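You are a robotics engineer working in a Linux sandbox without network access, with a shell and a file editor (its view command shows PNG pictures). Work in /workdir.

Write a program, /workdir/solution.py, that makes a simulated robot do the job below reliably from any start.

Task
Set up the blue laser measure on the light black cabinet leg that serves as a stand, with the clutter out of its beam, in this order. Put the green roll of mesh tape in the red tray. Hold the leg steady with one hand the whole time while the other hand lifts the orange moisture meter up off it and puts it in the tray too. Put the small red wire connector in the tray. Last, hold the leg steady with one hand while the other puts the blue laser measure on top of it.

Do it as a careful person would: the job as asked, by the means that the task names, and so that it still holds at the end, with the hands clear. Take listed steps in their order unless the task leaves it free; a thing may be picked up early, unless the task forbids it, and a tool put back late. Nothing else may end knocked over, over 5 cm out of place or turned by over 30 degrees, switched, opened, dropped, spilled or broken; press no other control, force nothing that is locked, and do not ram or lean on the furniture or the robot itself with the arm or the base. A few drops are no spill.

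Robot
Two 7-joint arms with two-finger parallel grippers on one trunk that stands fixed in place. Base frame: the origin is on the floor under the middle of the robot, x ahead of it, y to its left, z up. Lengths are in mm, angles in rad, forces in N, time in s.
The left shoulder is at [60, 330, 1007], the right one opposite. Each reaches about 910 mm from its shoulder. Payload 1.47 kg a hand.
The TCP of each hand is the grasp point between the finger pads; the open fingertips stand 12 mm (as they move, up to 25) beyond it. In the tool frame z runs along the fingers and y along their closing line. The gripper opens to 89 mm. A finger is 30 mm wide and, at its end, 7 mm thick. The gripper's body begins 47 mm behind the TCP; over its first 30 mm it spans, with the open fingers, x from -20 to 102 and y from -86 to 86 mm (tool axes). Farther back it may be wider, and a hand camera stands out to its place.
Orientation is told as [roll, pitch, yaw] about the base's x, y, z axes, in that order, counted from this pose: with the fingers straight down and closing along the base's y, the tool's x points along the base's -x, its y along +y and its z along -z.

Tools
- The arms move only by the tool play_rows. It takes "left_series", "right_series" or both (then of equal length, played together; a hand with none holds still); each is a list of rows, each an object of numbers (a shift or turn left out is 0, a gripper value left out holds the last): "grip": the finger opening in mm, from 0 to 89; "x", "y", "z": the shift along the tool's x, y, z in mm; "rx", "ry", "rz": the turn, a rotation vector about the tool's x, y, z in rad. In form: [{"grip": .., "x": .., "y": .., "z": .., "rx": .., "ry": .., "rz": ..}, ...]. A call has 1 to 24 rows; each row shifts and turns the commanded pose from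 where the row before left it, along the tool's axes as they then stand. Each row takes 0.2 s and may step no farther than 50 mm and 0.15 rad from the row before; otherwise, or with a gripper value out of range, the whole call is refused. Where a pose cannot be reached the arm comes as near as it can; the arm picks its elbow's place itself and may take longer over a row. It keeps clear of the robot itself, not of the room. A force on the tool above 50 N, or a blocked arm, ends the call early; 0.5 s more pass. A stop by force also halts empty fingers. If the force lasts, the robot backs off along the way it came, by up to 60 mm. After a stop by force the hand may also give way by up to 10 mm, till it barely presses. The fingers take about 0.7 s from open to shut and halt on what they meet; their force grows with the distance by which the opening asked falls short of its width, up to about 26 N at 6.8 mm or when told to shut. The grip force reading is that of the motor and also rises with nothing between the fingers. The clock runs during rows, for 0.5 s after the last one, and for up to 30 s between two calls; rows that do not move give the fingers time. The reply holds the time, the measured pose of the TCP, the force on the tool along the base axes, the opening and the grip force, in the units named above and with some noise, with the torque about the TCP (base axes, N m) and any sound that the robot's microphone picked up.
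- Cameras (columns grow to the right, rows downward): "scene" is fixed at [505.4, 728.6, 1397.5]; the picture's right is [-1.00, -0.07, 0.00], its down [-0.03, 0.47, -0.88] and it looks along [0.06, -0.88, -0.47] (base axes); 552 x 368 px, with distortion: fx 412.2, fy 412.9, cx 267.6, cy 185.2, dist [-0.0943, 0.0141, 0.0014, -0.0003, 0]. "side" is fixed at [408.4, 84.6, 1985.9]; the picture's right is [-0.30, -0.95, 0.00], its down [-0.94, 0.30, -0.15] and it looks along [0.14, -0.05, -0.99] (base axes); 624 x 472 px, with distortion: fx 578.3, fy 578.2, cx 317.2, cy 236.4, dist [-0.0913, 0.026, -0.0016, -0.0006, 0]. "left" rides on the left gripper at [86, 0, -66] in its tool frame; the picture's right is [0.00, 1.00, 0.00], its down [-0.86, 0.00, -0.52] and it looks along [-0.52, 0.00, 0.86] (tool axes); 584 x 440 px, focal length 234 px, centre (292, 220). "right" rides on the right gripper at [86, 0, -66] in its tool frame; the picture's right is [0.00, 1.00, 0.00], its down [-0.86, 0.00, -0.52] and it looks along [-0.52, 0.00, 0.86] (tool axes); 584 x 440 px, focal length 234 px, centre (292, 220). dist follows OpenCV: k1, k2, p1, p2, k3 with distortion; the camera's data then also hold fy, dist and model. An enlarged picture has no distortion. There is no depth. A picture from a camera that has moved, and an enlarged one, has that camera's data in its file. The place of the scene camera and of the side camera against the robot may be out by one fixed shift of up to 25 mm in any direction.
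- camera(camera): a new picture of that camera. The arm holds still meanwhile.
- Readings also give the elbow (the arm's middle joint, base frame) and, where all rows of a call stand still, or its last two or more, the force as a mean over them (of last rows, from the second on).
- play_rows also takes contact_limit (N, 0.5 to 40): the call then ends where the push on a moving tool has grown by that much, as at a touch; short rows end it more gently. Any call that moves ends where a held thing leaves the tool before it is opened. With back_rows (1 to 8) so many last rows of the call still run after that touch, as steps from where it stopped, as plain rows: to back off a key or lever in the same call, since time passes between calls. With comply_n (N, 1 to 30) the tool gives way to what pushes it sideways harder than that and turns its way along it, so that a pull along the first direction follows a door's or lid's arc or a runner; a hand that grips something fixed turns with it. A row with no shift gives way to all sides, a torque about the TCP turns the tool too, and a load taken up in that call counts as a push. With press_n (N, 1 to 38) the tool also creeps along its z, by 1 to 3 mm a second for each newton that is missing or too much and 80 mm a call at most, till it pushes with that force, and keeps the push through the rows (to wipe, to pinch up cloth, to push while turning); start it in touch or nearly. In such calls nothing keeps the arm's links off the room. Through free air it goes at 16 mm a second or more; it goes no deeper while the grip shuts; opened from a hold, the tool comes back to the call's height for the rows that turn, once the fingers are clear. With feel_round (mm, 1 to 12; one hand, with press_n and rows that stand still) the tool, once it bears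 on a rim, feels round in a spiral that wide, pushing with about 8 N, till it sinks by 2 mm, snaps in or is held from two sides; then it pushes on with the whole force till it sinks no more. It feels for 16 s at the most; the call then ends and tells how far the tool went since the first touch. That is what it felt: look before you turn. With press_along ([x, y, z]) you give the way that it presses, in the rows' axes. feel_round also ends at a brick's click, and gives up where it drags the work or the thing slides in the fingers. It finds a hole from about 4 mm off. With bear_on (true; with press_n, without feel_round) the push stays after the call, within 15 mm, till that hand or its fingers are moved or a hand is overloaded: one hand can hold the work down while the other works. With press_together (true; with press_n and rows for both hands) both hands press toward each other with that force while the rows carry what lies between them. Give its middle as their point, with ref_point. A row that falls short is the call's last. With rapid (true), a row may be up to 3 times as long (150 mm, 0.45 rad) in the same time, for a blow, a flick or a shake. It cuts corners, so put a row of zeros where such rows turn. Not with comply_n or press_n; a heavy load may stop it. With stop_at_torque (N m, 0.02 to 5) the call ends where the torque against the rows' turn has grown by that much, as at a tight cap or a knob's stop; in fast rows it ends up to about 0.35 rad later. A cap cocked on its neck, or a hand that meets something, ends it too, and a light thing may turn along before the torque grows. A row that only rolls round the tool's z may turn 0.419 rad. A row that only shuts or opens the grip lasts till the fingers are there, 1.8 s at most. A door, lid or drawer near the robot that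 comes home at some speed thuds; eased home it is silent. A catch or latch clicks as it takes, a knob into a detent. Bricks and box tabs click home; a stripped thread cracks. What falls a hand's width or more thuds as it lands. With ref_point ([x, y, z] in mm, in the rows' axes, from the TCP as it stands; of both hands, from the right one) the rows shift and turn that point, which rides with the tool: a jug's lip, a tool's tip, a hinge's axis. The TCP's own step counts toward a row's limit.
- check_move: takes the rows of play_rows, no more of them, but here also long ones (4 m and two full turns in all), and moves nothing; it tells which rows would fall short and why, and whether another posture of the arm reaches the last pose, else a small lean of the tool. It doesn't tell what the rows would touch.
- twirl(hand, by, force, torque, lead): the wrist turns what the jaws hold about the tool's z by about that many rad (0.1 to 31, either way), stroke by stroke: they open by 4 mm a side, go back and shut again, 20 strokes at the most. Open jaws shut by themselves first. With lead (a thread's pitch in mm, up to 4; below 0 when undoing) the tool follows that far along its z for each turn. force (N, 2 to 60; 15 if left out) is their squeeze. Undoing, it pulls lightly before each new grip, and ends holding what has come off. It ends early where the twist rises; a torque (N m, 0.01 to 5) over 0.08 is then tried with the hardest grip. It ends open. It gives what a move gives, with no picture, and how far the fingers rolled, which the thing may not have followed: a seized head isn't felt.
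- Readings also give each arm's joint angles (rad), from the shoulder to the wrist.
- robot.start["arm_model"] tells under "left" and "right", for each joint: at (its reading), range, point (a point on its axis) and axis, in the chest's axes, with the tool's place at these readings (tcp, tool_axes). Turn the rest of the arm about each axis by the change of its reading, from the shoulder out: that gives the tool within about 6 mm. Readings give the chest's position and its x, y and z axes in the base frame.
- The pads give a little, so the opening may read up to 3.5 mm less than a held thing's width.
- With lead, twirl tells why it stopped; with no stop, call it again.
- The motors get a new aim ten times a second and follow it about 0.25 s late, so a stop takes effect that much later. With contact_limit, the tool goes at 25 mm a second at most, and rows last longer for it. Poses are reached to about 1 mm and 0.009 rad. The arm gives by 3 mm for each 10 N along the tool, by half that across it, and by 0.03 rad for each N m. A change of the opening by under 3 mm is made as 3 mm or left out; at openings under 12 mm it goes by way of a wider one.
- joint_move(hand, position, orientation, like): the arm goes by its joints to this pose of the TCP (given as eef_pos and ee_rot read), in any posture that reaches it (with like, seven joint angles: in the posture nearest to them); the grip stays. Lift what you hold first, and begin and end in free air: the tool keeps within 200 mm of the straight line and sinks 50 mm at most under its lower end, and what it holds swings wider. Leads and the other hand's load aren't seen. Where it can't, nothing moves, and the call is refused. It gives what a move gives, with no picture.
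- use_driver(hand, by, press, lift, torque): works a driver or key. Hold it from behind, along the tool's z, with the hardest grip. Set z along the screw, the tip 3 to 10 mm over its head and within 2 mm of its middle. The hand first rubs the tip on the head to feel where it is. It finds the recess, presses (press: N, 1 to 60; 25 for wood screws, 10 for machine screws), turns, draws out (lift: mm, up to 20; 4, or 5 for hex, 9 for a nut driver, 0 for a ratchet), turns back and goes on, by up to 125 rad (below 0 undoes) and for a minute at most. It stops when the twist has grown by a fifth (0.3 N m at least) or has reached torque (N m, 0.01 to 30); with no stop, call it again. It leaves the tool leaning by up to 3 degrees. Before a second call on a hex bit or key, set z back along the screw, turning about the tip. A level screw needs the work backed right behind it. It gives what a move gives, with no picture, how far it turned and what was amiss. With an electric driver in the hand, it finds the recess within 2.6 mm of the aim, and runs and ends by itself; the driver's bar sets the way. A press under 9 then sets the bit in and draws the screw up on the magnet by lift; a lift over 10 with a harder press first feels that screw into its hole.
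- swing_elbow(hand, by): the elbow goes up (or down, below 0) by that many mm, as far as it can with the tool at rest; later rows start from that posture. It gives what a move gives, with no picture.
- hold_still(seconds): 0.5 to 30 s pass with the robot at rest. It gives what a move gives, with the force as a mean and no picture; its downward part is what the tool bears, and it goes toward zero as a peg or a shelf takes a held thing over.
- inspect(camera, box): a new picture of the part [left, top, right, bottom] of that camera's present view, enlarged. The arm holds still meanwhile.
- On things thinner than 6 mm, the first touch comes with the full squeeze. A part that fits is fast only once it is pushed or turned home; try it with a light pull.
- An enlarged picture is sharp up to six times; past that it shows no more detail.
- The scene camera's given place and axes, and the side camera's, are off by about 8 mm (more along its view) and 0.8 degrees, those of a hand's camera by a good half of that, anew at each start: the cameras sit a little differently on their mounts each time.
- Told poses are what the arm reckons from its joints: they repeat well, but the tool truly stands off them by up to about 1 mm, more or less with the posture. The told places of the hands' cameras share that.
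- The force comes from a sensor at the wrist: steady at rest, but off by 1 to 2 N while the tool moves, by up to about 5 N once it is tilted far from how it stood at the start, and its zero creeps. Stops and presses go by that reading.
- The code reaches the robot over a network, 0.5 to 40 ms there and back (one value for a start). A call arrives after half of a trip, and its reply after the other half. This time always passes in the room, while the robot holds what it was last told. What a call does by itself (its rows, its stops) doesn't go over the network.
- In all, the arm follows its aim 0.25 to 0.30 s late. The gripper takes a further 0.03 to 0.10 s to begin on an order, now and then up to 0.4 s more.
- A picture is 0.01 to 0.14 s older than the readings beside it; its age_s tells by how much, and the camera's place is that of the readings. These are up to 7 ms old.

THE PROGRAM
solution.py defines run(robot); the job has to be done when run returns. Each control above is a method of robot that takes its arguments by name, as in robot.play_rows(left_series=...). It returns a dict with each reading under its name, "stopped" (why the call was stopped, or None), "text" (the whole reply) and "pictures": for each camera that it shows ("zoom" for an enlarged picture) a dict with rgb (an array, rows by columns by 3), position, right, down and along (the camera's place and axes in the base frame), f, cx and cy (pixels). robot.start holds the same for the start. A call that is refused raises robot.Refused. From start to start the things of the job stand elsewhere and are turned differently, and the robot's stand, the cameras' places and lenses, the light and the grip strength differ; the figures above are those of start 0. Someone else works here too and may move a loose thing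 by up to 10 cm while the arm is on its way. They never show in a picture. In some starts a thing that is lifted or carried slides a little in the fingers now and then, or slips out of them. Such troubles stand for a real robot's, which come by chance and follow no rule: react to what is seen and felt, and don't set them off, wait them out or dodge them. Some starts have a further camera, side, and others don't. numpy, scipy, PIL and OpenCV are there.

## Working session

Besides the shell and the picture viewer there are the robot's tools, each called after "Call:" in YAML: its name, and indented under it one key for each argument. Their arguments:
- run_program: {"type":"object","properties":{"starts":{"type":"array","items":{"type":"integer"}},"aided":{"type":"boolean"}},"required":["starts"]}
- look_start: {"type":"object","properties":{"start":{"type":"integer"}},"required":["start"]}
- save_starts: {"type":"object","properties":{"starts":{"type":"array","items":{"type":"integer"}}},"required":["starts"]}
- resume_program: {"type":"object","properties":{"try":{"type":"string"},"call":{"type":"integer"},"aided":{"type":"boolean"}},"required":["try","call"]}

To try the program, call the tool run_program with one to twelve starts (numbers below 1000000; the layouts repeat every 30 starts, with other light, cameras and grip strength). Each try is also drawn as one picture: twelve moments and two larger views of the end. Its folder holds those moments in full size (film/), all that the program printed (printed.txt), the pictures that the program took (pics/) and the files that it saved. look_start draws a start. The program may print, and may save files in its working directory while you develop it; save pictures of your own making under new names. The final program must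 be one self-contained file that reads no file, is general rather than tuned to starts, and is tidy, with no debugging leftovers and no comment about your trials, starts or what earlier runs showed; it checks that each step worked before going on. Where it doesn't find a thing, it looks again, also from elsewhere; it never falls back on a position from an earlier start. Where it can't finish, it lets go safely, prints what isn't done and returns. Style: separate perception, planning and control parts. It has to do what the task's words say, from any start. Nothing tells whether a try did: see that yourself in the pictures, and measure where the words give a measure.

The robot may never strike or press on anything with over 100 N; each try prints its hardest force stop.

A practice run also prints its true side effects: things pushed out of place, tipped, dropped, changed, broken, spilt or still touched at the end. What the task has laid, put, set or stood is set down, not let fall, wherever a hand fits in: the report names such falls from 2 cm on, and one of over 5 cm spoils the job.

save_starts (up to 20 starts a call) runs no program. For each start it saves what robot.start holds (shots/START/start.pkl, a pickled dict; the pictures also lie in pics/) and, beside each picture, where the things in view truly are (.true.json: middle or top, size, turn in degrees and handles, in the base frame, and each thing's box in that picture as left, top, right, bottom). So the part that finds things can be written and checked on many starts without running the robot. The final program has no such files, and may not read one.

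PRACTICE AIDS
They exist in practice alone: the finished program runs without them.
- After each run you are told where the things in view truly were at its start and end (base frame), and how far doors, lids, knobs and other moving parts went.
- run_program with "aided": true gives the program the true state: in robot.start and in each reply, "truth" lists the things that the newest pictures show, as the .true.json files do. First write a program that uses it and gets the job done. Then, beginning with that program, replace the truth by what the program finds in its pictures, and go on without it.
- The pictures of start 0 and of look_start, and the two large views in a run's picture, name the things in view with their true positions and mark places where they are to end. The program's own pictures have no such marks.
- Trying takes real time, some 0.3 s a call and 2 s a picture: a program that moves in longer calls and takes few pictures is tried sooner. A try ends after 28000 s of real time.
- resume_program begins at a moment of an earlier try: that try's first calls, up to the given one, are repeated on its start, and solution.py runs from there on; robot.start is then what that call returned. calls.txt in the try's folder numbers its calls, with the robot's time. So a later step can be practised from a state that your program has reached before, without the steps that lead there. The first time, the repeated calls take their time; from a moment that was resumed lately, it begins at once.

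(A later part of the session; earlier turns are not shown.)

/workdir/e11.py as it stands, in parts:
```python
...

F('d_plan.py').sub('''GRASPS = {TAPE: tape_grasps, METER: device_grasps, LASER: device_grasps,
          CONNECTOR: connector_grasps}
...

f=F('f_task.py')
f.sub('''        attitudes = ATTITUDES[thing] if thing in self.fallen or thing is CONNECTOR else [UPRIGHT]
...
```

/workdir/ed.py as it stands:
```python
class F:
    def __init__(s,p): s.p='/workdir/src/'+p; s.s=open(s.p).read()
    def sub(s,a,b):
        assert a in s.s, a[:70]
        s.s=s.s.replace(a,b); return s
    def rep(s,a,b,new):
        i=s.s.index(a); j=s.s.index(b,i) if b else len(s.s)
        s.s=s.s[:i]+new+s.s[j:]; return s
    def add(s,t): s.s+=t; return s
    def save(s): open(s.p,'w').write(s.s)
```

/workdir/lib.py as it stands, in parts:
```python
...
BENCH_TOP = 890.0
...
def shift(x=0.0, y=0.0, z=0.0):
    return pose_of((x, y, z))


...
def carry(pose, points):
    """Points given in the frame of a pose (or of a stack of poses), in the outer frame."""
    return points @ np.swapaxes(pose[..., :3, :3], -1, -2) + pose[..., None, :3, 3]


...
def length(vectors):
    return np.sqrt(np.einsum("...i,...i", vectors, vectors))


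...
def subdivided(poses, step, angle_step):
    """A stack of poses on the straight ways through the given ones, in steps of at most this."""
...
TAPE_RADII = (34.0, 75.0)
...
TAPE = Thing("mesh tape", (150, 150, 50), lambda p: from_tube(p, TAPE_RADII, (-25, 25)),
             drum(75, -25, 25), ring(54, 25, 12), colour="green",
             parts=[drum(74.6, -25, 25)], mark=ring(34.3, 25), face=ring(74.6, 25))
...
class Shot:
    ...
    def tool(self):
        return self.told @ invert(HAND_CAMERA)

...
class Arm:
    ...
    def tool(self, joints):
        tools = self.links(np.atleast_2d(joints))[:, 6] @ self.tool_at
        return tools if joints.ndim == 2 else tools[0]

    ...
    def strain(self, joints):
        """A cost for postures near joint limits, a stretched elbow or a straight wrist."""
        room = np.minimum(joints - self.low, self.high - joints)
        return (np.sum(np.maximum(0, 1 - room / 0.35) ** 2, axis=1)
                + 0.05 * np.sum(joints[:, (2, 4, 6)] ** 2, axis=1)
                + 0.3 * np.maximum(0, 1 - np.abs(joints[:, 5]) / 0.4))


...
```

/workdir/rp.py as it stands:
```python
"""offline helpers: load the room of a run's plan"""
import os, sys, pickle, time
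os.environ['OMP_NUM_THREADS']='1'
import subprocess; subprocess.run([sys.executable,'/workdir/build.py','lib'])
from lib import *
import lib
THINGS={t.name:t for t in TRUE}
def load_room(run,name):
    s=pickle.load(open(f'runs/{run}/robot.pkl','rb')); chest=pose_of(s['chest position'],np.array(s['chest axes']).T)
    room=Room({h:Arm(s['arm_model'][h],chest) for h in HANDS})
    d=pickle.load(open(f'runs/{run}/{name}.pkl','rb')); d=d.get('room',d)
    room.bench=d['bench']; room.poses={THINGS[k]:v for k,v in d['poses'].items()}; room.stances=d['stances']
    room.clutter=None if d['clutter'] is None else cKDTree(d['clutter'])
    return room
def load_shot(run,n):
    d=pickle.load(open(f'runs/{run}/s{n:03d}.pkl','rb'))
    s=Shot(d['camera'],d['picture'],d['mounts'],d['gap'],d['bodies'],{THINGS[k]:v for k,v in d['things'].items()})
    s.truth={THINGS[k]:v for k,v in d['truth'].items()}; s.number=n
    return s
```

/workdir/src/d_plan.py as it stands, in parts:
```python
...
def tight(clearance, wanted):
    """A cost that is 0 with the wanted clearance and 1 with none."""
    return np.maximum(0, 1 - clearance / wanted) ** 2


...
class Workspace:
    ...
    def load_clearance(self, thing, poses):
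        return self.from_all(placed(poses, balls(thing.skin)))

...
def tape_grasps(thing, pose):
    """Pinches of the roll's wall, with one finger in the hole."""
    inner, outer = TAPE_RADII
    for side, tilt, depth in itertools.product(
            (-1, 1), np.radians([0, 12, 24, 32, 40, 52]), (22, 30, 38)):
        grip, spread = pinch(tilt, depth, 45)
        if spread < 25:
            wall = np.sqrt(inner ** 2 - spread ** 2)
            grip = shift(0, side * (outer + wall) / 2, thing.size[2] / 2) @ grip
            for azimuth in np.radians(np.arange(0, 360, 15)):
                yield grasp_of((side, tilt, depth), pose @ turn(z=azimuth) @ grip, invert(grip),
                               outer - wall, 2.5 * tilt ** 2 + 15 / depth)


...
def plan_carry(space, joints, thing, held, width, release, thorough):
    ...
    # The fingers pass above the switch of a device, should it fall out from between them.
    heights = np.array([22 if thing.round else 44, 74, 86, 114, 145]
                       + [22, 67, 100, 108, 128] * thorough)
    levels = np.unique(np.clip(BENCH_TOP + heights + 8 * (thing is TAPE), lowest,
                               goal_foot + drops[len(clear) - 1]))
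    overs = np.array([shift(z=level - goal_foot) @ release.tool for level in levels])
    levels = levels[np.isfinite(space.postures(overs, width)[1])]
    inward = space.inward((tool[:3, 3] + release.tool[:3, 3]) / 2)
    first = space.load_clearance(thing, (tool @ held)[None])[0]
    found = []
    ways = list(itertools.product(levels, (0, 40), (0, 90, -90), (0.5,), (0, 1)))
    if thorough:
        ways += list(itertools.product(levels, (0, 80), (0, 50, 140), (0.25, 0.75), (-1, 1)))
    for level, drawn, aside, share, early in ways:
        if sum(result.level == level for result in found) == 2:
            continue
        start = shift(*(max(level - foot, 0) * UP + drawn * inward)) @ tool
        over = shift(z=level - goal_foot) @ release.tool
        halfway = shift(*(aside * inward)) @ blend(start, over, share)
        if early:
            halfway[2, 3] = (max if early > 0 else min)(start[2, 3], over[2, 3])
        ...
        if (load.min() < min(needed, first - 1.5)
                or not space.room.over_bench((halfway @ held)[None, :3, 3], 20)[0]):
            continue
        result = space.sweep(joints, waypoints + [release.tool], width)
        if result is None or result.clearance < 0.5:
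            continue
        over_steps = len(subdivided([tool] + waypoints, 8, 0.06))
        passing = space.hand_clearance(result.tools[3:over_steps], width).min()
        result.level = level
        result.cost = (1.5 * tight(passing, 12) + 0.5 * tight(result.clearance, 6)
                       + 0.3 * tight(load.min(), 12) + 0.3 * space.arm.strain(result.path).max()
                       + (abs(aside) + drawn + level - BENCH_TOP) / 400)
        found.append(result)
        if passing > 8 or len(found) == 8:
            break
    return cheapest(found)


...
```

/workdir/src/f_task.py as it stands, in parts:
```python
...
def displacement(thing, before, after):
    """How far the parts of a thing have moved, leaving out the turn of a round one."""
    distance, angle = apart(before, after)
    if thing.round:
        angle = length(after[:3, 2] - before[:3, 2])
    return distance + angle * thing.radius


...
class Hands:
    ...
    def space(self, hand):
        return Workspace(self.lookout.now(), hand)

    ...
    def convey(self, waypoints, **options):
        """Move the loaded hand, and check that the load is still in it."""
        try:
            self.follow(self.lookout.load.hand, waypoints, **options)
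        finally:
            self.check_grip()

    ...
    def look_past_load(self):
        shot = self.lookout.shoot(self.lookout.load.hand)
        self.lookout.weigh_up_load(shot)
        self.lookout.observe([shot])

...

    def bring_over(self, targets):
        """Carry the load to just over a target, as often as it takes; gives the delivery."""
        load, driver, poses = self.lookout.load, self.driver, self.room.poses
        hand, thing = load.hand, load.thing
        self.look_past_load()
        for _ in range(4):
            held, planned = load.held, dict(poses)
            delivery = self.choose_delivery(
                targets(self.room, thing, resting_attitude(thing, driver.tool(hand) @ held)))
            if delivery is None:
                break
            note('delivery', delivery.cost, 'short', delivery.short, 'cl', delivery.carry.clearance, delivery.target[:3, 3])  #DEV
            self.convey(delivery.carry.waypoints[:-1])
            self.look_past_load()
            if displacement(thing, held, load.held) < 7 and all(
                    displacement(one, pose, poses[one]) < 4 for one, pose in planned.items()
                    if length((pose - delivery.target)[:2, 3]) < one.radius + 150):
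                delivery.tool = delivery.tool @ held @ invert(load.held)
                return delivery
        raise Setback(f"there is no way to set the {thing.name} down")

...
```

```bash
cd /workdir; cat > e12.py <<'E'
from ed import F
d=F('d_plan.py')
d.sub("outer - wall, 2.5 * tilt ** 2 + 15 / depth)","outer - wall, 1.8 * tilt + 1.5 * tilt ** 2 + 15 / depth)")
d.sub('''    first = space.load_clearance(thing, (tool @ held)[None])[0]
    found = []
''','''    first = space.load_clearance(thing, (tool @ held)[None])[0]
    # In a slanting pinch the tape may swing into line with the fingers, and so hang lower.
    sag = shift(z=-(thing is TAPE) * TAPE_RADII[1] * length(held[2, :2]))
    found = []
''')
d.sub('''        result.level = level
        result.cost = (1.5 * tight(passing, 12) + 0.5 * tight(result.clearance, 6)
                       + 0.3 * tight(load.min(), 12) + 0.3 * space.arm.strain(result.path).max()
                       + (abs(aside) + drawn + level - BENCH_TOP) / 400)
        found.append(result)
        if passing > 8 or len(found) == 8:
''','''        sagging = space.load_clearance(thing, sag @ subdivided(waypoints, 15, 0.15) @ held).min()
        snags = sagging < min(load.min(), 6) - 0.5
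        result.level = level
        result.cost = (1.5 * tight(passing, 12) + 0.5 * tight(result.clearance, 6) + 0.4 * snags
                       + 0.3 * tight(load.min(), 12) + 0.3 * space.arm.strain(result.path).max()
                       + (abs(aside) + drawn + level - BENCH_TOP) / 400)
        found.append(result)
        if passing > 8 and not snags or len(found) == 8:
''')
d.save()
f=F('f_task.py')
f.sub('''    def bring_over(self, targets):''','''    def carry_along(self, waypoints):
        """Carry the load through waypoints while it stays as it is held; tells whether it does."""
        load = self.lookout.load
        held = load.held
        for waypoint in waypoints:
            start = self.driver.tool(load.hand)
            try:
                self.convey([waypoint])
            except Setback:
                if self.lookout.load:
                    self.convey([start], step=12)
                raise
            self.look_past_load()
            if displacement(load.thing, held, load.held) > 7:
                return False
        return True

    def bring_over(self, targets):''')
f.sub('''        for _ in range(4):
            held, planned''','''        for _ in range(6):
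            held, planned''')
f.sub('''            self.convey(delivery.carry.waypoints[:-1])
            self.look_past_load()
            if displacement(thing, held, load.held) < 7 and all(''','''            if self.carry_along(delivery.carry.waypoints[:-1]) and all(''')
f.save()
E
python e12.py; cat q25.py; cat o37.txt | wc -l; grep -v " OK \['plan\| OK \['detour" o37.txt
```

```text
"""replay the first plan of each step of runs: q25.py RUN..."""
from rp import *
import re
class FakeJob(Job):
    def __init__(s,room):
        s.room=room; s.hands=SimpleNamespace(hold=None,free=lambda:list(HANDS)); s.tape_ends=(-1,1)
for run in sys.argv[1:]:
    tr=open(f'runs/{run}/trace.txt').read(); out=[]
    for step in STEPS:
        m=re.search(r'===== %s.*?PLAN (\d+) (.*?)\n'%step.thing.name,tr,re.S)
        if not m: continue
        room=load_room(run,'p%02d'%int(m.group(1))); job=FakeJob(room); t0=time.time()
        p=job.plan_step(step,room.wary()); w='w' if p else 'n'
        p=p or job.plan_step(step,room)
        out.append('%s>%s %.0fs'%(m.group(2)[:5],p and '%s%s %.1f'%(w,p.grasp.hand[0],p.cost),time.time()-t0))
    print(run,' | '.join(out),flush=True)
87
10 029_start70 36 98 OK ['return', 'detour 8.0'] 26s
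16 030_start76 31 83 OK ['return', 'return', 'detour 3.8'] 25s
16 030_start76 91 98 OK ['return', 'return', 'detour 3.3'] 23s
18 033_start108 41 70 OK ['return', 'detour 4.0'] 26s
18 033_start108 101 93 OK ['return', 'return', 'detour 5.3'] 24s
```

```bash
cd /workdir && grep -c . o37.txt; grep FAIL o37.txt; tail -3 o37.txt; ps aux | grep python | head; wc -l src/*.py; ls | head -150 | tr '\n' ' '
```

```text
89
20 032_start110 51 77 OK ['detour 4.1'] 50s
20 032_start110 111 74 OK ['detour 2.9'] 11s
20 032_start110 171 79 OK ['detour 2.7'] 8s
agent    10903  0.0  0.0   4320  2680 ?        S    04:19   0:00 grep python
   363 src/a_geometry.py
   513 src/b_perception.py
   139 src/c_arm.py
   948 src/d_plan.py
    52 src/dev_hooks.py
   111 src/e_control.py
   790 src/f_task.py
  2916 total
bench.pkl build.py cal0.pkl cal1.pkl cal2.pkl col.py dev.py e1.py e10.py e11.py e12.py e2.py e3.py e4.py e5.py e6.py e7.py e8.py e9.py ed.py ev.py exp_base.py fg.py gr.py lib.py m1.py m2.py m3.py m4.py m5.py mapv.py mkresume.py mont.py o1.txt o2.txt o37.txt ov.py p0.py par.sh pics q1.py q10.py q11.py q12.py q13.py q14.py q2.py q20.py q21.py q22.py q23.py q24.py q25.py q26.py q27.py q28.py q29.py q3.py q30.py q31.py q32.py q33.py q34.py q35.py q36.py q37.py q4.py q5.py q6.py q7.py q8.py q9.py rect.py rp.py runs shots show.py show2.py solution.py src src_bak src_bak2 src_bak3 start0 t1.py t2.py t3.py t4.py t5.py t6.py t7.py t8.py t9.py tile.py tr.sh tri.py v wr.py x_arm.py x_drag.py x_resume.py x_self.py x_sheet.py x_wedge.py 
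```

```bash
cd /workdir && cat e12.py; cat q25.py; cat build.py
```

```text
from ed import F
d=F('d_plan.py')
d.sub("outer - wall, 2.5 * tilt ** 2 + 15 / depth)","outer - wall, 1.8 * tilt + 1.5 * tilt ** 2 + 15 / depth)")
d.sub('''    first = space.load_clearance(thing, (tool @ held)[None])[0]
    found = []
''','''    first = space.load_clearance(thing, (tool @ held)[None])[0]
    # In a slanting pinch the tape may swing into line with the fingers, and so hang lower.
    sag = shift(z=-(thing is TAPE) * TAPE_RADII[1] * length(held[2, :2]))
    found = []
''')
d.sub('''        result.level = level
        result.cost = (1.5 * tight(passing, 12) + 0.5 * tight(result.clearance, 6)
                       + 0.3 * tight(load.min(), 12) + 0.3 * space.arm.strain(result.path).max()
                       + (abs(aside) + drawn + level - BENCH_TOP) / 400)
        found.append(result)
        if passing > 8 or len(found) == 8:
''','''        sagging = space.load_clearance(thing, sag @ subdivided(waypoints, 15, 0.15) @ held).min()
        snags = sagging < min(load.min(), 6) - 0.5
        result.level = level
        result.cost = (1.5 * tight(passing, 12) + 0.5 * tight(result.clearance, 6) + 0.4 * snags
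                       + 0.3 * tight(load.min(), 12) + 0.3 * space.arm.strain(result.path).max()
                       + (abs(aside) + drawn + level - BENCH_TOP) / 400)
        found.append(result)
        if passing > 8 and not snags or len(found) == 8:
''')
d.save()
f=F('f_task.py')
f.sub('''    def bring_over(self, targets):''','''    def carry_along(self, waypoints):
        """Carry the load through waypoints while it stays as it is held; tells whether it does."""
        load = self.lookout.load
        held = load.held
        for waypoint in waypoints:
            start = self.driver.tool(load.hand)
            try:
                self.convey([waypoint])
            except Setback:
                if self.lookout.load:
                    self.convey([start], step=12)
                raise
            self.look_past_load()
            if displacement(load.thing, held, load.held) > 7:
                return False
        return True

    def bring_over(self, targets):''')
f.sub('''        for _ in range(4):
            held, planned''','''        for _ in range(6):
            held, planned''')
f.sub('''            self.convey(delivery.carry.waypoints[:-1])
            self.look_past_load()
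            if displacement(thing, held, load.held) < 7 and all(''','''            if self.carry_along(delivery.carry.waypoints[:-1]) and all(''')
f.save()
"""replay the first plan of each step of runs: q25.py RUN..."""
from rp import *
import re
class FakeJob(Job):
    def __init__(s,room):
        s.room=room; s.hands=SimpleNamespace(hold=None,free=lambda:list(HANDS)); s.tape_ends=(-1,1)
for run in sys.argv[1:]:
    tr=open(f'runs/{run}/trace.txt').read(); out=[]
    for step in STEPS:
        m=re.search(r'===== %s.*?PLAN (\d+) (.*?)\n'%step.thing.name,tr,re.S)
        if not m: continue
        room=load_room(run,'p%02d'%int(m.group(1))); job=FakeJob(room); t0=time.time()
        p=job.plan_step(step,room.wary()); w='w' if p else 'n'
        p=p or job.plan_step(step,room)
        out.append('%s>%s %.0fs'%(m.group(2)[:5],p and '%s%s %.1f'%(w,p.grasp.hand[0],p.cost),time.time()-t0))
    print(run,' | '.join(out),flush=True)
import sys,glob
dev='final' not in sys.argv
src=''.join(open(f).read() for f in sorted(glob.glob('/workdir/src/[a-h]_*.py')))
if dev:
    src+=open('/workdir/src/dev_hooks.py').read()
    for a in sys.argv[1:]:
        if a.endswith('.py'): src+='\n\n'+open(a).read()
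else: src=''.join(l for l in src.splitlines(True) if '#DEV' not in l)
open('/workdir/'+('lib.py' if 'lib' in sys.argv else 'solution.py'),'w').write(src)
compile(src,'solution','exec')
```

```bash
cd /workdir && python build.py lib && python build.py && head -20 rp.py && cat src/f_task.py
```

```text
"""offline helpers: load the room of a run's plan"""
import os, sys, pickle, time
os.environ['OMP_NUM_THREADS']='1'
import subprocess; subprocess.run([sys.executable,'/workdir/build.py','lib'])
from lib import *
import lib
THINGS={t.name:t for t in TRUE}
def load_room(run,name):
    s=pickle.load(open(f'runs/{run}/robot.pkl','rb')); chest=pose_of(s['chest position'],np.array(s['chest axes']).T)
    room=Room({h:Arm(s['arm_model'][h],chest) for h in HANDS})
    d=pickle.load(open(f'runs/{run}/{name}.pkl','rb')); d=d.get('room',d)
    room.bench=d['bench']; room.poses={THINGS[k]:v for k,v in d['poses'].items()}; room.stances=d['stances']
    room.clutter=None if d['clutter'] is None else cKDTree(d['clutter'])
    return room
def load_shot(run,n):
    d=pickle.load(open(f'runs/{run}/s{n:03d}.pkl','rb'))
    s=Shot(d['camera'],d['picture'],d['mounts'],d['gap'],d['bodies'],{THINGS[k]:v for k,v in d['things'].items()})
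    s.truth={THINGS[k]:v for k,v in d['truth'].items()}; s.number=n
    return s


# ======================================================================================
# The task
# ======================================================================================

class Setback(Exception):
    """Something went wrong; the step starts again from a fresh look."""


class Moved(Setback):
    """A thing is not where the plan has it."""


class Unfinished(Exception):
    """A step can't be done."""


def displacement(thing, before, after):
    """How far the parts of a thing have moved, leaving out the turn of a round one."""
    distance, angle = apart(before, after)
    if thing.round:
        angle = length(after[:3, 2] - before[:3, 2])
    return distance + angle * thing.radius


class Lookout:
    """Keeps the model of the room in step with what the cameras show.

    doubts tells how far each thing's place may be off, lost holds the things that are not
    where the model has them, fallen those that have slipped, and load is the thing in a hand.
    """

    def __init__(self, driver):
        start = driver.readings
        chest = pose_of(start["chest position"], np.array(start["chest axes"]).T)
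        self.driver = driver
        self.room = Room({hand: Arm(start["arm_model"][hand], chest) for hand in HANDS})
        self.mounts = {camera: np.zeros(6) for camera in start["pictures"]}
        self.fixed_cameras = [camera for camera in start["pictures"] if camera not in HANDS]
        self.doubts = {}
        self.lost = set()
        self.fallen = set()
        self.load = None

    def now(self):
        """The room with the arms where they stand."""
        driver = self.driver
        for hand, arm in self.room.arms.items():
            joints, _ = arm.solve(driver.tool(hand)[None], driver.joints(hand)[None], rounds=3)
            self.room.stances[hand] = joints[0], driver.gap(hand)
        return self.room

    def shoot(self, camera, picture=None):
        room, load = self.now(), self.load
        things = dict(room.poses)
        if load:
            things[load.thing] = self.driver.tool(load.hand) @ load.held
        bodies = np.vstack([room.body(hand) for hand in HANDS if hand != camera])
        gap = self.driver.gap(camera) if camera in HANDS else None
        picture = picture or self.driver.picture(camera)
        shot = Shot(camera, picture, self.mounts, gap, bodies, things, room.bench)
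        keep_shot(self, shot, picture)  #DEV
        return shot

    def shoot_fixed(self):
        return [self.shoot(camera) for camera in self.fixed_cameras]

    def take_stock(self, shots):
        """Find the large things and the bench, and correct the cameras' mounts on them."""
        room = self.room
        for thing in (TRAY, METER, TAPE, LASER):
            if thing not in room.poses:
                rests = [(LEG_TOP if thing is METER else BENCH_TOP, UPRIGHT)]
                found = filter(None, (find(thing, [shot], rests) for shot in shots))
                best = max(found, default=None,
                           key=lambda one: merit(one) + 0.3 * (one.shots[0].camera != "scene"))
                room.poses.update({thing: best.pose} if best else {})
        if METER in room.poses and LEG not in room.poses:
            room.poses[LEG] = LEG.standing(*room.poses[METER][:2, 3], BENCH_TOP)
        for sighting in align_cameras(shots, room.poses.items()):
            room.poses[sighting.shape] = sighting.pose
        bench = find_bench(shots, room.poses.items())
        room.bench = room.bench if bench is None else bench
        note('bench', room.bench[:2, 3], np.degrees(heading(room.bench[:, 0])), {c: m * [1, 1, 1, 57.3, 57.3, 57.3] for c, m in self.mounts.items()})  #DEV

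    def over_tray(self, pose, margin=0.0):
        tray = self.room.poses.get(TRAY)
        return tray is not None and from_box((invert(tray) @ pose)[:3, 3], *TRAY_INSIDE) < margin

    def is_on_leg(self, thing):
        poses = self.room.poses
        return (LEG in poses and length((poses[thing] - poses[LEG])[:2, 3]) < 14
                and poses[thing][2, 2] > 0.99 and abs(thing.foot(poses[thing]) - LEG_TOP) < 5)

    def seek(self, thing, shots):
        """The best sighting of a thing anywhere in these pictures, or None."""
        poses = self.room.poses
        bearers = {BENCH_TOP: None}
        if TRAY in poses and thing in (TAPE, METER, LASER):
            bearers[TRAY_FLOOR] = TRAY
        if LEG in poses and thing in (METER, LASER):
            bearers[LEG_TOP] = LEG
        if TAPE in poses and thing in self.fallen - {TAPE}:
            bearers[poses[TAPE][2, 3] + TAPE.size[2] / 2] = TAPE

        def allowed(pose):
            bearer = bearers[min(bearers, key=lambda level: abs(level - thing.foot(pose)))]
            if bearer in (LEG, TAPE):
                return length((pose - poses[bearer])[:2, 3]) < (130 if bearer is LEG else 80)
            return (self.room.over_bench(pose[None, :3, 3], -15)[0]
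                    and (TRAY_FLOOR not in bearers or self.over_tray(pose) == (bearer is TRAY)))

        attitudes = ATTITUDES[thing] if thing in self.fallen else [UPRIGHT]
        known = {one: pose for one, pose in poses.items()
                 if thing is CONNECTOR and one in (TRAY, LASER, METER, TAPE)}
        close = all(shot.camera in HANDS for shot in shots)
        found = find(thing, shots, list(itertools.product(bearers, attitudes)), known, allowed,
                     may_lean=close and thing in self.fallen - {CONNECTOR})
        note_sight(self, 'spot', thing, shots, found)  #DEV
        return found

    def spot(self, thing, shots):
        """Look for a thing all over these pictures; tells whether it was found."""
        found = self.seek(thing, shots)
        if found is not None:
            self.record(found)
        return found is not None

    def shows(self, thing, shot):
        """Look for a thing where it should be, and else all over a picture."""
        if thing in self.room.poses and thing not in self.lost:
            self.doubts[thing] = np.inf
            self.observe([shot])
            if np.isfinite(self.doubts[thing]):
                return True
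        found = self.spot(thing, [shot])
        if found:
            self.observe([shot])
        return found

    def record(self, sighting):
        """Note where a thing is seen; what lies in the tray goes with it."""
        poses, thing, pose = self.room.poses, sighting.shape, sighting.pose
        if thing is TRAY and TRAY in poses:
            pose = pose @ turn(z=np.pi * (pose[:3, 0] @ poses[TRAY][:3, 0] < 0))
            if displacement(TRAY, poses[TRAY], pose) > 15:
                for one in [one for one in poses if one is not TRAY and self.over_tray(poses[one])]:
                    self.expect(one, pose @ invert(poses[TRAY]) @ poses[one])
        poses[thing], self.doubts[thing] = pose, doubt(sighting)
        self.lost.discard(thing)

    def expect(self, thing, pose):
        """Note where a thing should be after it was handled."""
        self.room.poses[thing], self.doubts[thing] = pose, np.inf
        self.lost.discard(thing)

    def observe(self, shots):
        """Check the things against these pictures; gives those that are seen."""
        poses, seen = self.room.poses, set()
        for thing in list(poses):
            if thing is CONNECTOR and self.over_tray(poses[thing]):
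                continue
            sighting = refit(thing, poses[thing], shots)
            if sighting.in_view < 0.15:
                continue
            note_sight(self, 'fit', thing, shots, sighting)  #DEV
            close = shots[0].camera in HANDS
            clear_view = sighting.in_view > 0.45 and doubt(sighting) < (4 if close else 10)
            rival = clear_view and sighting.support < (0.72 if close else 0.5) and self.seek(
                thing, shots)
            if rival and (sighting.support < 0.38 or merit(rival) > sighting.support + 0.15):
                seen.add(thing)
                self.record(rival)
            elif sighting.support > 0.38:
                seen.add(thing)
                moved = displacement(thing, poses[thing], sighting.pose)
                if sighting.in_view > 0.3 and sighting.support > 0.45 and doubt(sighting) < max(
                        1.3 * self.doubts.get(thing, 2.5), moved / (2.5 if close else 6)):
                    self.record(sighting)
            elif clear_view and sighting.support < 0.22:
                self.lost.add(thing)
        self.lost -= seen | {LEG for thing in seen if self.is_on_leg(thing)}
        return seen

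    def weigh_up_load(self, shot):
        """Measure how the held thing lies in the hand."""
        load = self.load
        held = None if load.thing in (CONNECTOR, LEG) else find_in_hand(load.thing, shot, load.held)
        if held is not None:
            load.held = held
            shot.things[load.thing] = shot.tool @ held

    def lose_load(self):
        """Note that the held thing has fallen, somewhere under the hand."""
        load, self.load = self.load, None
        thing, pose = load.thing, self.driver.tool(load.hand) @ load.held
        self.expect(thing, thing.standing(*pose[:2, 3], BENCH_TOP, heading(pose[:, 0])))
        self.fallen.add(thing)
        self.spot(thing, [self.shoot(load.hand)])
        self.lost.add(thing)


class Hands:
    """The moves of the hands, each checked as it goes.

    hold is the grasp of the hand that steadies the leg; trails are the ways the hands came in.
    """

    def __init__(self, driver, lookout):
        self.driver, self.lookout, self.room = driver, lookout, lookout.room
        self.hold = None
        self.trails = {hand: [] for hand in HANDS}

    def space(self, hand):
        return Workspace(self.lookout.now(), hand)

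    def free(self):
        return [hand for hand in HANDS if not (self.hold and self.hold.hand == hand)]

    def travel(self, hand, joints):
        """Move an empty hand through free air; tells whether there was a way."""
        space = self.space(hand)
        if apart(self.driver.tool(hand), space.arm.tool(joints))[0] < 5 and np.allclose(
                space.joints, joints, atol=0.15):
            return True
        stops = plan_travel(space, space.joints, joints, space.gap)
        note('no way') if stops is None else None  #DEV
        for stop in stops or ():
            self.trails[hand] = []
            stopped = self.driver.swing(hand, space.arm, stop)
            if stopped:
                raise Setback(f"the {hand} arm was stopped: {stopped}")
        return stops is not None

    def park(self, *hands):
        for hand in hands:
            home = home_joints(self.room.arms[hand], hand)
            if not self.travel(hand, home):
                self.back_out(hand)
            if self.travel(hand, home):
                self.driver.set_gap(hand, OPEN)

    def view(self, hand, point, unlike=(), slant=0.0):
        """Bring a hand's camera to a view of a point; gives its azimuth, or None."""
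        views = [view for view in plan_views(self.space(hand), point, slant)
                 if all(abs(wrap(view.azimuth - azimuth)) > 0.9 for azimuth in unlike)]
        for view in views[:4]:
            if self.travel(hand, view.joints):
                self.driver.set_gap(hand, OPEN)
                return view.azimuth
        return None

    def follow(self, hand, waypoints, **options):
        for waypoint in waypoints:
            stopped = self.driver.glide(hand, waypoint, **options)
            stopped = stopped or self.driver.is_leaning(hand) and "its arm touched something"
            distance, angle = apart(self.driver.tool(hand), waypoint)
            if stopped or distance > 6 or angle > 0.06:
                raise Setback(f"the {hand} hand was stopped: {stopped or 'it fell short'}")

    def back_out(self, hand):
        """Take an empty hand out from among the things."""
        space = self.space(hand)
        way = plan_way_out(space, space.joints, space.gap, 80)
        trail, self.trails[hand] = self.trails[hand], []
        if way is None:
            note('escape')  #DEV
            for waypoint in plan_escape(space, trail[::-1]):
                self.driver.glide(hand, waypoint, step=5, contact_limit=8)
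        else:
            for waypoint in way.waypoints:
                self.driver.glide(hand, waypoint, step=12)

    def watch(self, hand, thing, planned):
        """Check by the hand's camera that all stands as planned; gives the thing's small shift."""
        lookout, poses = self.lookout, self.room.poses
        for _ in range(2):
            lookout.observe([lookout.shoot(hand)])
            moved = [one for one, pose in planned.items()
                     if displacement(one, pose, poses[one]) > (8 if one is thing else 14)]
            moved += [thing] * (thing in lookout.lost)
            if not moved:
                if thing.round:
                    return shift(*(poses[thing] - planned[thing])[:3, 3])
                return poses[thing] @ invert(planned[thing])
            self.driver.pause(0.6)
        raise Moved(f"the {moved[0].name} is not where it was")

    def approach(self, grasp, way_in, thing, planned):
        """Bring the fingers to a thing, following it with the camera on the way."""
        hand, driver = grasp.hand, self.driver
        driver.set_gap(hand, grasp.opening)
        if not self.travel(hand, way_in.path[-1]):
            raise Setback(f"there is no way to the {thing.name}")
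        way = way_in.waypoints[::-1] + [grasp.tool]
        if apart(*way[-2:])[0] > 50:
            way.insert(-1, blend(*way[-2:], 0.5))
        for waypoint in way[1:]:
            moved = self.watch(hand, thing, planned)
            self.trails[hand].append(driver.tool(hand))
            self.follow(hand, [moved @ waypoint], step=8, contact_limit=5)
        moved = self.watch(hand, thing, planned)
        if apart(moved @ grasp.tool, driver.tool(hand))[0] > 2:
            self.follow(hand, [moved @ grasp.tool], step=3, contact_limit=5)
< truncated lines 325-479 >
..._down_here()
            raise

    def put_down_here(self):
        """Lower the load till something bears it, and let go."""
        load, driver = self.lookout.load, self.driver
        tool = driver.tool(load.hand)
        drop = load.thing.foot(tool @ load.held) - BENCH_TOP + 3
        driver.glide(load.hand, shift(z=-drop) @ tool, step=4, contact_limit=3)
        driver.let_go(load.hand, load.width + 14)
        self.lookout.lose_load()
        self.back_out(load.hand)

    def drag(self, plan, thing, planned):
        """Slide a thing over the bench with the fingertips on its top."""
        hand, driver = plan.touch.hand, self.driver
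        above = self.approach(plan.touch, plan.way_in, thing, planned) @ plan.touch.tool
        if not driver.glide(hand, shift(z=-14) @ above, step=1.5, contact_limit=3):
            raise Setback(f"the fingertips missed the {thing.name}")
        start = driver.tool(hand)
        driver.press_through(hand, subdivided([start, plan.slide @ start], 7, 1)[1:], -UP, 4)
        self.trails[hand] = []
        slide = shift(*(driver.tool(hand) - start)[:2, 3])
        self.lookout.expect(thing, slide @ self.room.poses[thing])
        driver.glide(hand, shift(z=9) @ driver.tool(hand), step=4)
        self.back_out(hand)


# A plan that costs more than fair is worth bringing the thing nearer first.
STEPS = (SimpleNamespace(thing=TAPE, goal=TRAY, steadied=False, fair=5.0),
         SimpleNamespace(thing=METER, goal=TRAY, steadied=True, fair=6.5),
         SimpleNamespace(thing=CONNECTOR, goal=TRAY, steadied=False, fair=5.5),
         SimpleNamespace(thing=LASER, goal=LEG, steadied=True, fair=4.5))


def described(step):
    return f"put the {step.thing.name} {'in' if step.goal is TRAY else 'on'} the {step.goal.name}"


class Job:
    """The steps of the job, and what is done when one goes wrong."""

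    ATTEMPTS = 15

    def __init__(self, robot):
        self.driver = Driver(robot)
        self.lookout = Lookout(self.driver)
        self.hands = Hands(self.driver, self.lookout)
        self.room = self.lookout.room
        self.tape_ends = (-1, 1)
        self.leg_place = None

    def find_bearings(self):
        """Find the bench from where the hands start, turning their cameras about if need be."""
        driver, lookout = self.driver, self.lookout
        shots = [lookout.shoot(*pair) for pair in driver.readings["pictures"].items()]
        lookout.take_stock(shots)
        for spin in (turn(y=0.4), turn(z=0.7), turn(z=-1.4)):
            if self.room.bench is not None:
                break
            for hand in HANDS:
                driver.glide(hand, driver.tool(hand) @ spin)
                shots.append(lookout.shoot(hand))
            lookout.take_stock(shots)
        if self.room.bench is None:
            raise Unfinished("the bench can't be found")

    def survey(self):
        """Look over the bench with each hand's camera from two sides."""
        room, lookout, hands = self.room, self.lookout, self.hands
        middle = carry(room.bench, np.array([[-270.0, 190, 30]]))[0]
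        hands.park(*HANDS)
        shots = lookout.shoot_fixed()
        for hand in HANDS:
            azimuths = []
            for _ in range(2):
                azimuth = hands.view(hand, middle, azimuths)
                if azimuth is not None:
                    azimuths.append(azimuth)
                    shots.append(lookout.shoot(hand))
            hands.park(hand)
        lookout.take_stock(shots)
        close = [shot for shot in shots if shot.camera in HANDS] or shots
        lookout.observe(close)
        if not lookout.spot(CONNECTOR, close):
            lookout.spot(CONNECTOR, shots)
        room.clutter = find_clutter(shots, room.poses.items(), room.bench)
        note_clutter(room)  #DEV

    def look_for(self, thing, spots):
        """View these places one after another till a thing is found; tells whether it is."""
        room, lookout, hands = self.room, self.lookout, self.hands
        tall = thing is LEG or thing is LASER and abs(room.poses.get(thing, UPRIGHT)[2, 0]) > 0.7
        azimuths = []
        for spot in spots:
            for hand in sorted(hands.free(), key=lambda h: length(spot - room.arms[h].shoulder)):
                hands.park(*set(hands.free()) - {hand})
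                azimuth = hands.view(hand, spot, azimuths[-1:], slant=1.0 * tall)
                if azimuth is not None:
                    azimuths.append(azimuth)
                    if lookout.shows(thing, lookout.shoot(hand)):
                        return True
                    break
        return False

    def search(self, thing):
        """Find a thing with a hand's camera: where it should be, and then all over the bench."""
        room, lookout = self.room, self.lookout
        last = room.poses.get(thing)
        for views in (1, 3):
            if last is not None and self.look_for(thing, [last[:3, 3]] * views):
                return
            lookout.fallen.update({thing} - {TRAY, LEG})
        if lookout.spot(thing, lookout.shoot_fixed()):
            if self.look_for(thing, [room.poses[thing][:3, 3]] * 2):
                return
        if self.look_for(thing, carry(room.bench, corners((-380, -620, -150), (170, 400), (0,)))):
            return
        if thing is CONNECTOR and last is not None and lookout.over_tray(last, margin=40):
            # It fell at the tray and is nowhere outside it; red on red doesn't show.
            lookout.expect(thing, thing.standing(*room.poses[TRAY][:2, 3], TRAY_FLOOR))
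        elif self.hands.hold:
            self.hands.release_hold()
            self.search(thing)
        elif not lookout.spot(thing, lookout.shoot_fixed()):
            room.poses.pop(thing, None)
            raise Unfinished(f"the {thing.name} can't be found")

    def locate(self, *things):
        for thing in things:
            if thing in self.lookout.lost or thing not in self.room.poses:
                self.search(thing)

    def check_from_afar(self):
        """Take a close look at whatever the fixed cameras show in a new place."""
        poses, before = self.room.poses, dict(self.room.poses)
        self.lookout.observe(self.lookout.shoot_fixed())
        for thing, pose in before.items():
            if displacement(thing, pose, poses[thing]) > 10:
                self.look_for(thing, [poses[thing][:3, 3], pose[:3, 3]])

    def is_done(self, step):
        poses, thing = self.room.poses, step.thing
        if thing not in poses or step.goal not in poses or thing in self.lookout.lost:
            return False
        if step.goal is LEG:
            return self.lookout.is_on_leg(thing)
        pose = invert(poses[TRAY]) @ poses[thing]
        leaves_room = thing is not TAPE or abs(pose[0, 3]) > 34 or self.is_done(STEPS[1])
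        return (from_box(carry(pose, thing.skin), *TRAY_INSIDE).max() < 8
                and thing.foot(poses[thing]) < TRAY_FLOOR + 8 and leaves_room)

    def targets(self, step):
        """The function that gives the places for the step's thing."""
        hold = self.hands.hold
        if step.goal is TRAY:
            return functools.partial(tray_targets, ends=self.tape_ends)
        if hold is None:
            return leg_targets
        return lambda room, thing, lie: sparing(hold, thing, leg_targets(room, thing, lie))

    def plan_step(self, step, room):
        """The best plan for a step; for a device that can't go on the leg as it lies, a turn."""
        thing, hands = step.thing, self.hands
        attitude = resting_attitude(thing, room.poses[thing])
        if step.goal is LEG and attitude is not UPRIGHT:
            return plan_righting(room, thing, hands.free())
        room = room.steadied() if step.steadied else room
        targets = self.targets(step)(room, thing, attitude)
        planner = plan_steadied if step.steadied and not hands.hold else plan_alone
        middle = (room.poses[thing] + room.poses[step.goal])[:3, 3] / 2
        best = None
        for hand in sorted(hands.free(), key=lambda h: length(middle - room.arms[h].shoulder)):
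            best = cheapest([best, planner(Workspace(room, hand), thing, targets)])
            if best and best.cost < (4.2 if best.hold else 2.5):
                break
        return best

    def choose_tape_end(self):
        """Give the tape the end of the tray that suits it and the meter best."""
        room, costs = self.lookout.now().wary(), {}
        for end in (-1, 1):
            self.tape_ends = (end,)
            after = room.imagined({TAPE: room.poses[TRAY] @ shift(45 * end, 0, -1)})
            tape, meter = self.plan_step(STEPS[0], room), self.plan_step(STEPS[1], after)
            costs[end] = (min(tape.cost, 7) if tape else 8) + (meter.cost if meter else 20)
        self.tape_ends = (min(costs, key=costs.get),)
        note('tape end', costs)  #DEV

    @contextlib.contextmanager
    def trying(self, grasp):
        """Make a grasp less attractive if it goes wrong."""
        try:
            yield
        except Setback as setback:
            self.room.mishaps[grasp.hand, grasp.kind] += 0.3 if isinstance(setback, Moved) else 1
            raise

    def plan_detour(self, step, room):
        """The best way to bring the step's thing to a handier place first."""
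        hands, thing = self.hands, step.thing
        later = room.steadied() if step.steadied else room
        goals = self.targets(step)(later, thing, resting_attitude(thing, room.poses[thing]))
        stagings = [staging_targets(Workspace(later, hand), thing, goals) for hand in hands.free()
                    if hands.hold or not step.steadied or plan_holds(Workspace(later, other(hand)))]
        return plan_relocation(room, thing, hands.free(), stagings,
                               functools.partial(self.plan_step, step), step.fair)

    def is_worth_it(self, detour, plan):
        if plan is None:
            return detour.then is not None or not self.hands.hold
        return detour.cost < plan.cost + 2 and detour.then.cost < plan.cost - 0.8

    def relocate(self, detour, thing, planned):
        if hasattr(detour, "touch"):
            self.hands.drag(detour, thing, planned)
        else:
            with self.trying(detour.grasp):
                self.hands.pick(detour, thing, planned)
                self.hands.deliver(lambda *_: detour.targets)
        self.search(thing)

    def carry_out(self, plan, step, planned):
        lookout, hands, thing, hand = self.lookout, self.hands, step.thing, plan.grasp.hand
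        if plan.hold:
            with self.trying(plan.hold):
                hands.take_hold(plan.hold, planned)
        with self.trying(plan.grasp):
            hands.pick(plan, thing, planned)
            hands.deliver(self.targets(step))
        if thing not in lookout.observe([lookout.shoot(hand)]) and thing is not CONNECTOR:
            lookout.lost.add(thing)
            lookout.fallen.add(thing)

    def attempt(self, step):
        """Do a step, or bring its thing to a better place for it."""
        hands, thing = self.hands, step.thing
        room, planned = self.lookout.now(), dict(self.room.poses)
        wary = room.wary()
        plan = self.plan_step(step, wary) or self.plan_step(step, room)
        note_plan(plan)  #DEV
        if hasattr(plan, "targets"):
            return self.relocate(plan, thing, planned)
        if (plan is None or plan.cost > step.fair) and planned[thing][2, 3] < LEG_TOP:
            detour = self.plan_detour(step, wary)
            if plan is None and not (detour and detour.then):
                closer = self.plan_detour(step, room)
                detour = closer if closer and (closer.then or not detour) else detour
            note_plan(detour)  #DEV
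            if plan is None and not (detour and detour.then or hands.hold) and step.goal is LEG:
                put_back = plan_return(wary, LEG, self.leg_place, hands.free())
                note_plan(put_back)  #DEV
                if put_back:
                    return self.relocate(put_back, LEG, planned)
            if detour and self.is_worth_it(detour, plan):
                return self.relocate(detour, thing, planned)
        if plan is not None:
            return self.carry_out(plan, step, planned)
        if hands.hold:
            return hands.release_hold()
        raise Unfinished(f"the hands can't get at the {thing.name}")

    def recover(self):
        """Set down what a hand holds, and take the working hands out from among the things."""
        hands = self.hands
        if self.lookout.load:
            thing = self.lookout.load.thing
            hands.put_aside()
            self.lookout.lost.add(thing)
        for hand in hands.free():
            space = hands.space(hand)
            if hands.trails[hand] or space.clearance(space.joints[None], space.gap) < 12:
                hands.back_out(hand)

    def accomplish(self, step):
        """Work at a step till it is seen to be done and the leg is let go again."""
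        hands = self.hands
        for _ in range(self.ATTEMPTS + 1):
            try:
                self.recover()
                self.locate(step.goal, step.thing, *[LEG] * step.steadied)
                hands.park(*hands.free())
                if self.is_done(step):
                    hands.release_hold()
                    self.locate(step.thing)
                if self.is_done(step):
                    return
                self.check_from_afar()
                self.locate(step.goal, step.thing, *[LEG] * step.steadied)
                hands.park(*hands.free())
                self.attempt(step)
            except Setback as setback:
                print(f"Trying again to {described(step)}: {setback}")
                note('SETBACK', setback)  #DEV
        raise Unfinished("it went wrong too often")

    def do(self):
        self.find_bearings()
        self.survey()
        self.locate(TRAY, TAPE, METER, LEG)
        self.leg_place = self.room.poses[LEG]
        self.hands.park(*HANDS)
        self.choose_tape_end()
        for step in STEPS:
            note('=====', step.thing.name)  #DEV
            self.accomplish(step)

    def give_up(self):
        """Set down what is held, let go of the leg and draw the arms in."""
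        hands = self.hands
        if self.room.bench is None:
            return
        for action in (self.recover, hands.release_hold, lambda: hands.park(*HANDS)):
            with contextlib.suppress(Setback, self.driver.robot.Refused):
                action()


def run(robot):
    start_trace(robot)  #DEV
    job = Job(robot)
    try:
        job.do()
    except (Setback, Unfinished, robot.Refused) as reason:
        print("Stopping:", reason)
        note('STOP', reason)  #DEV
        job.give_up()
    undone = [step for step in STEPS if not job.is_done(step)]
    for step in undone:
        print("Not done:", described(step))
    if not undone:
        print("All four steps are done.")
```

```bash
cd /workdir && (nice python q25.py 035_start132 032_start115 032_start145 032_start104 032_start108 032_start110 033_start113 > o25.txt 2>&1 &) ; ls runs | tail -40 | tr '\n' ' '
```

```text
030_start89 030_start90 030_start91 031_start104 031_start108 031_start110 031_start112 031_start113 031_start115 031_start116 031_start118 031_start120 031_start74 031_start83 031_start88 032_start108 032_start110 032_start115 032_start138 032_start145 032_start83 033_start108 033_start121 033_start122 033_start123 033_start124 033_start125 034_start108 035_start126 035_start127 035_start128 035_start129 035_start130 035_start131 035_start132 035_start133 035_start134 035_start135 035_start136 035_start137 
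```

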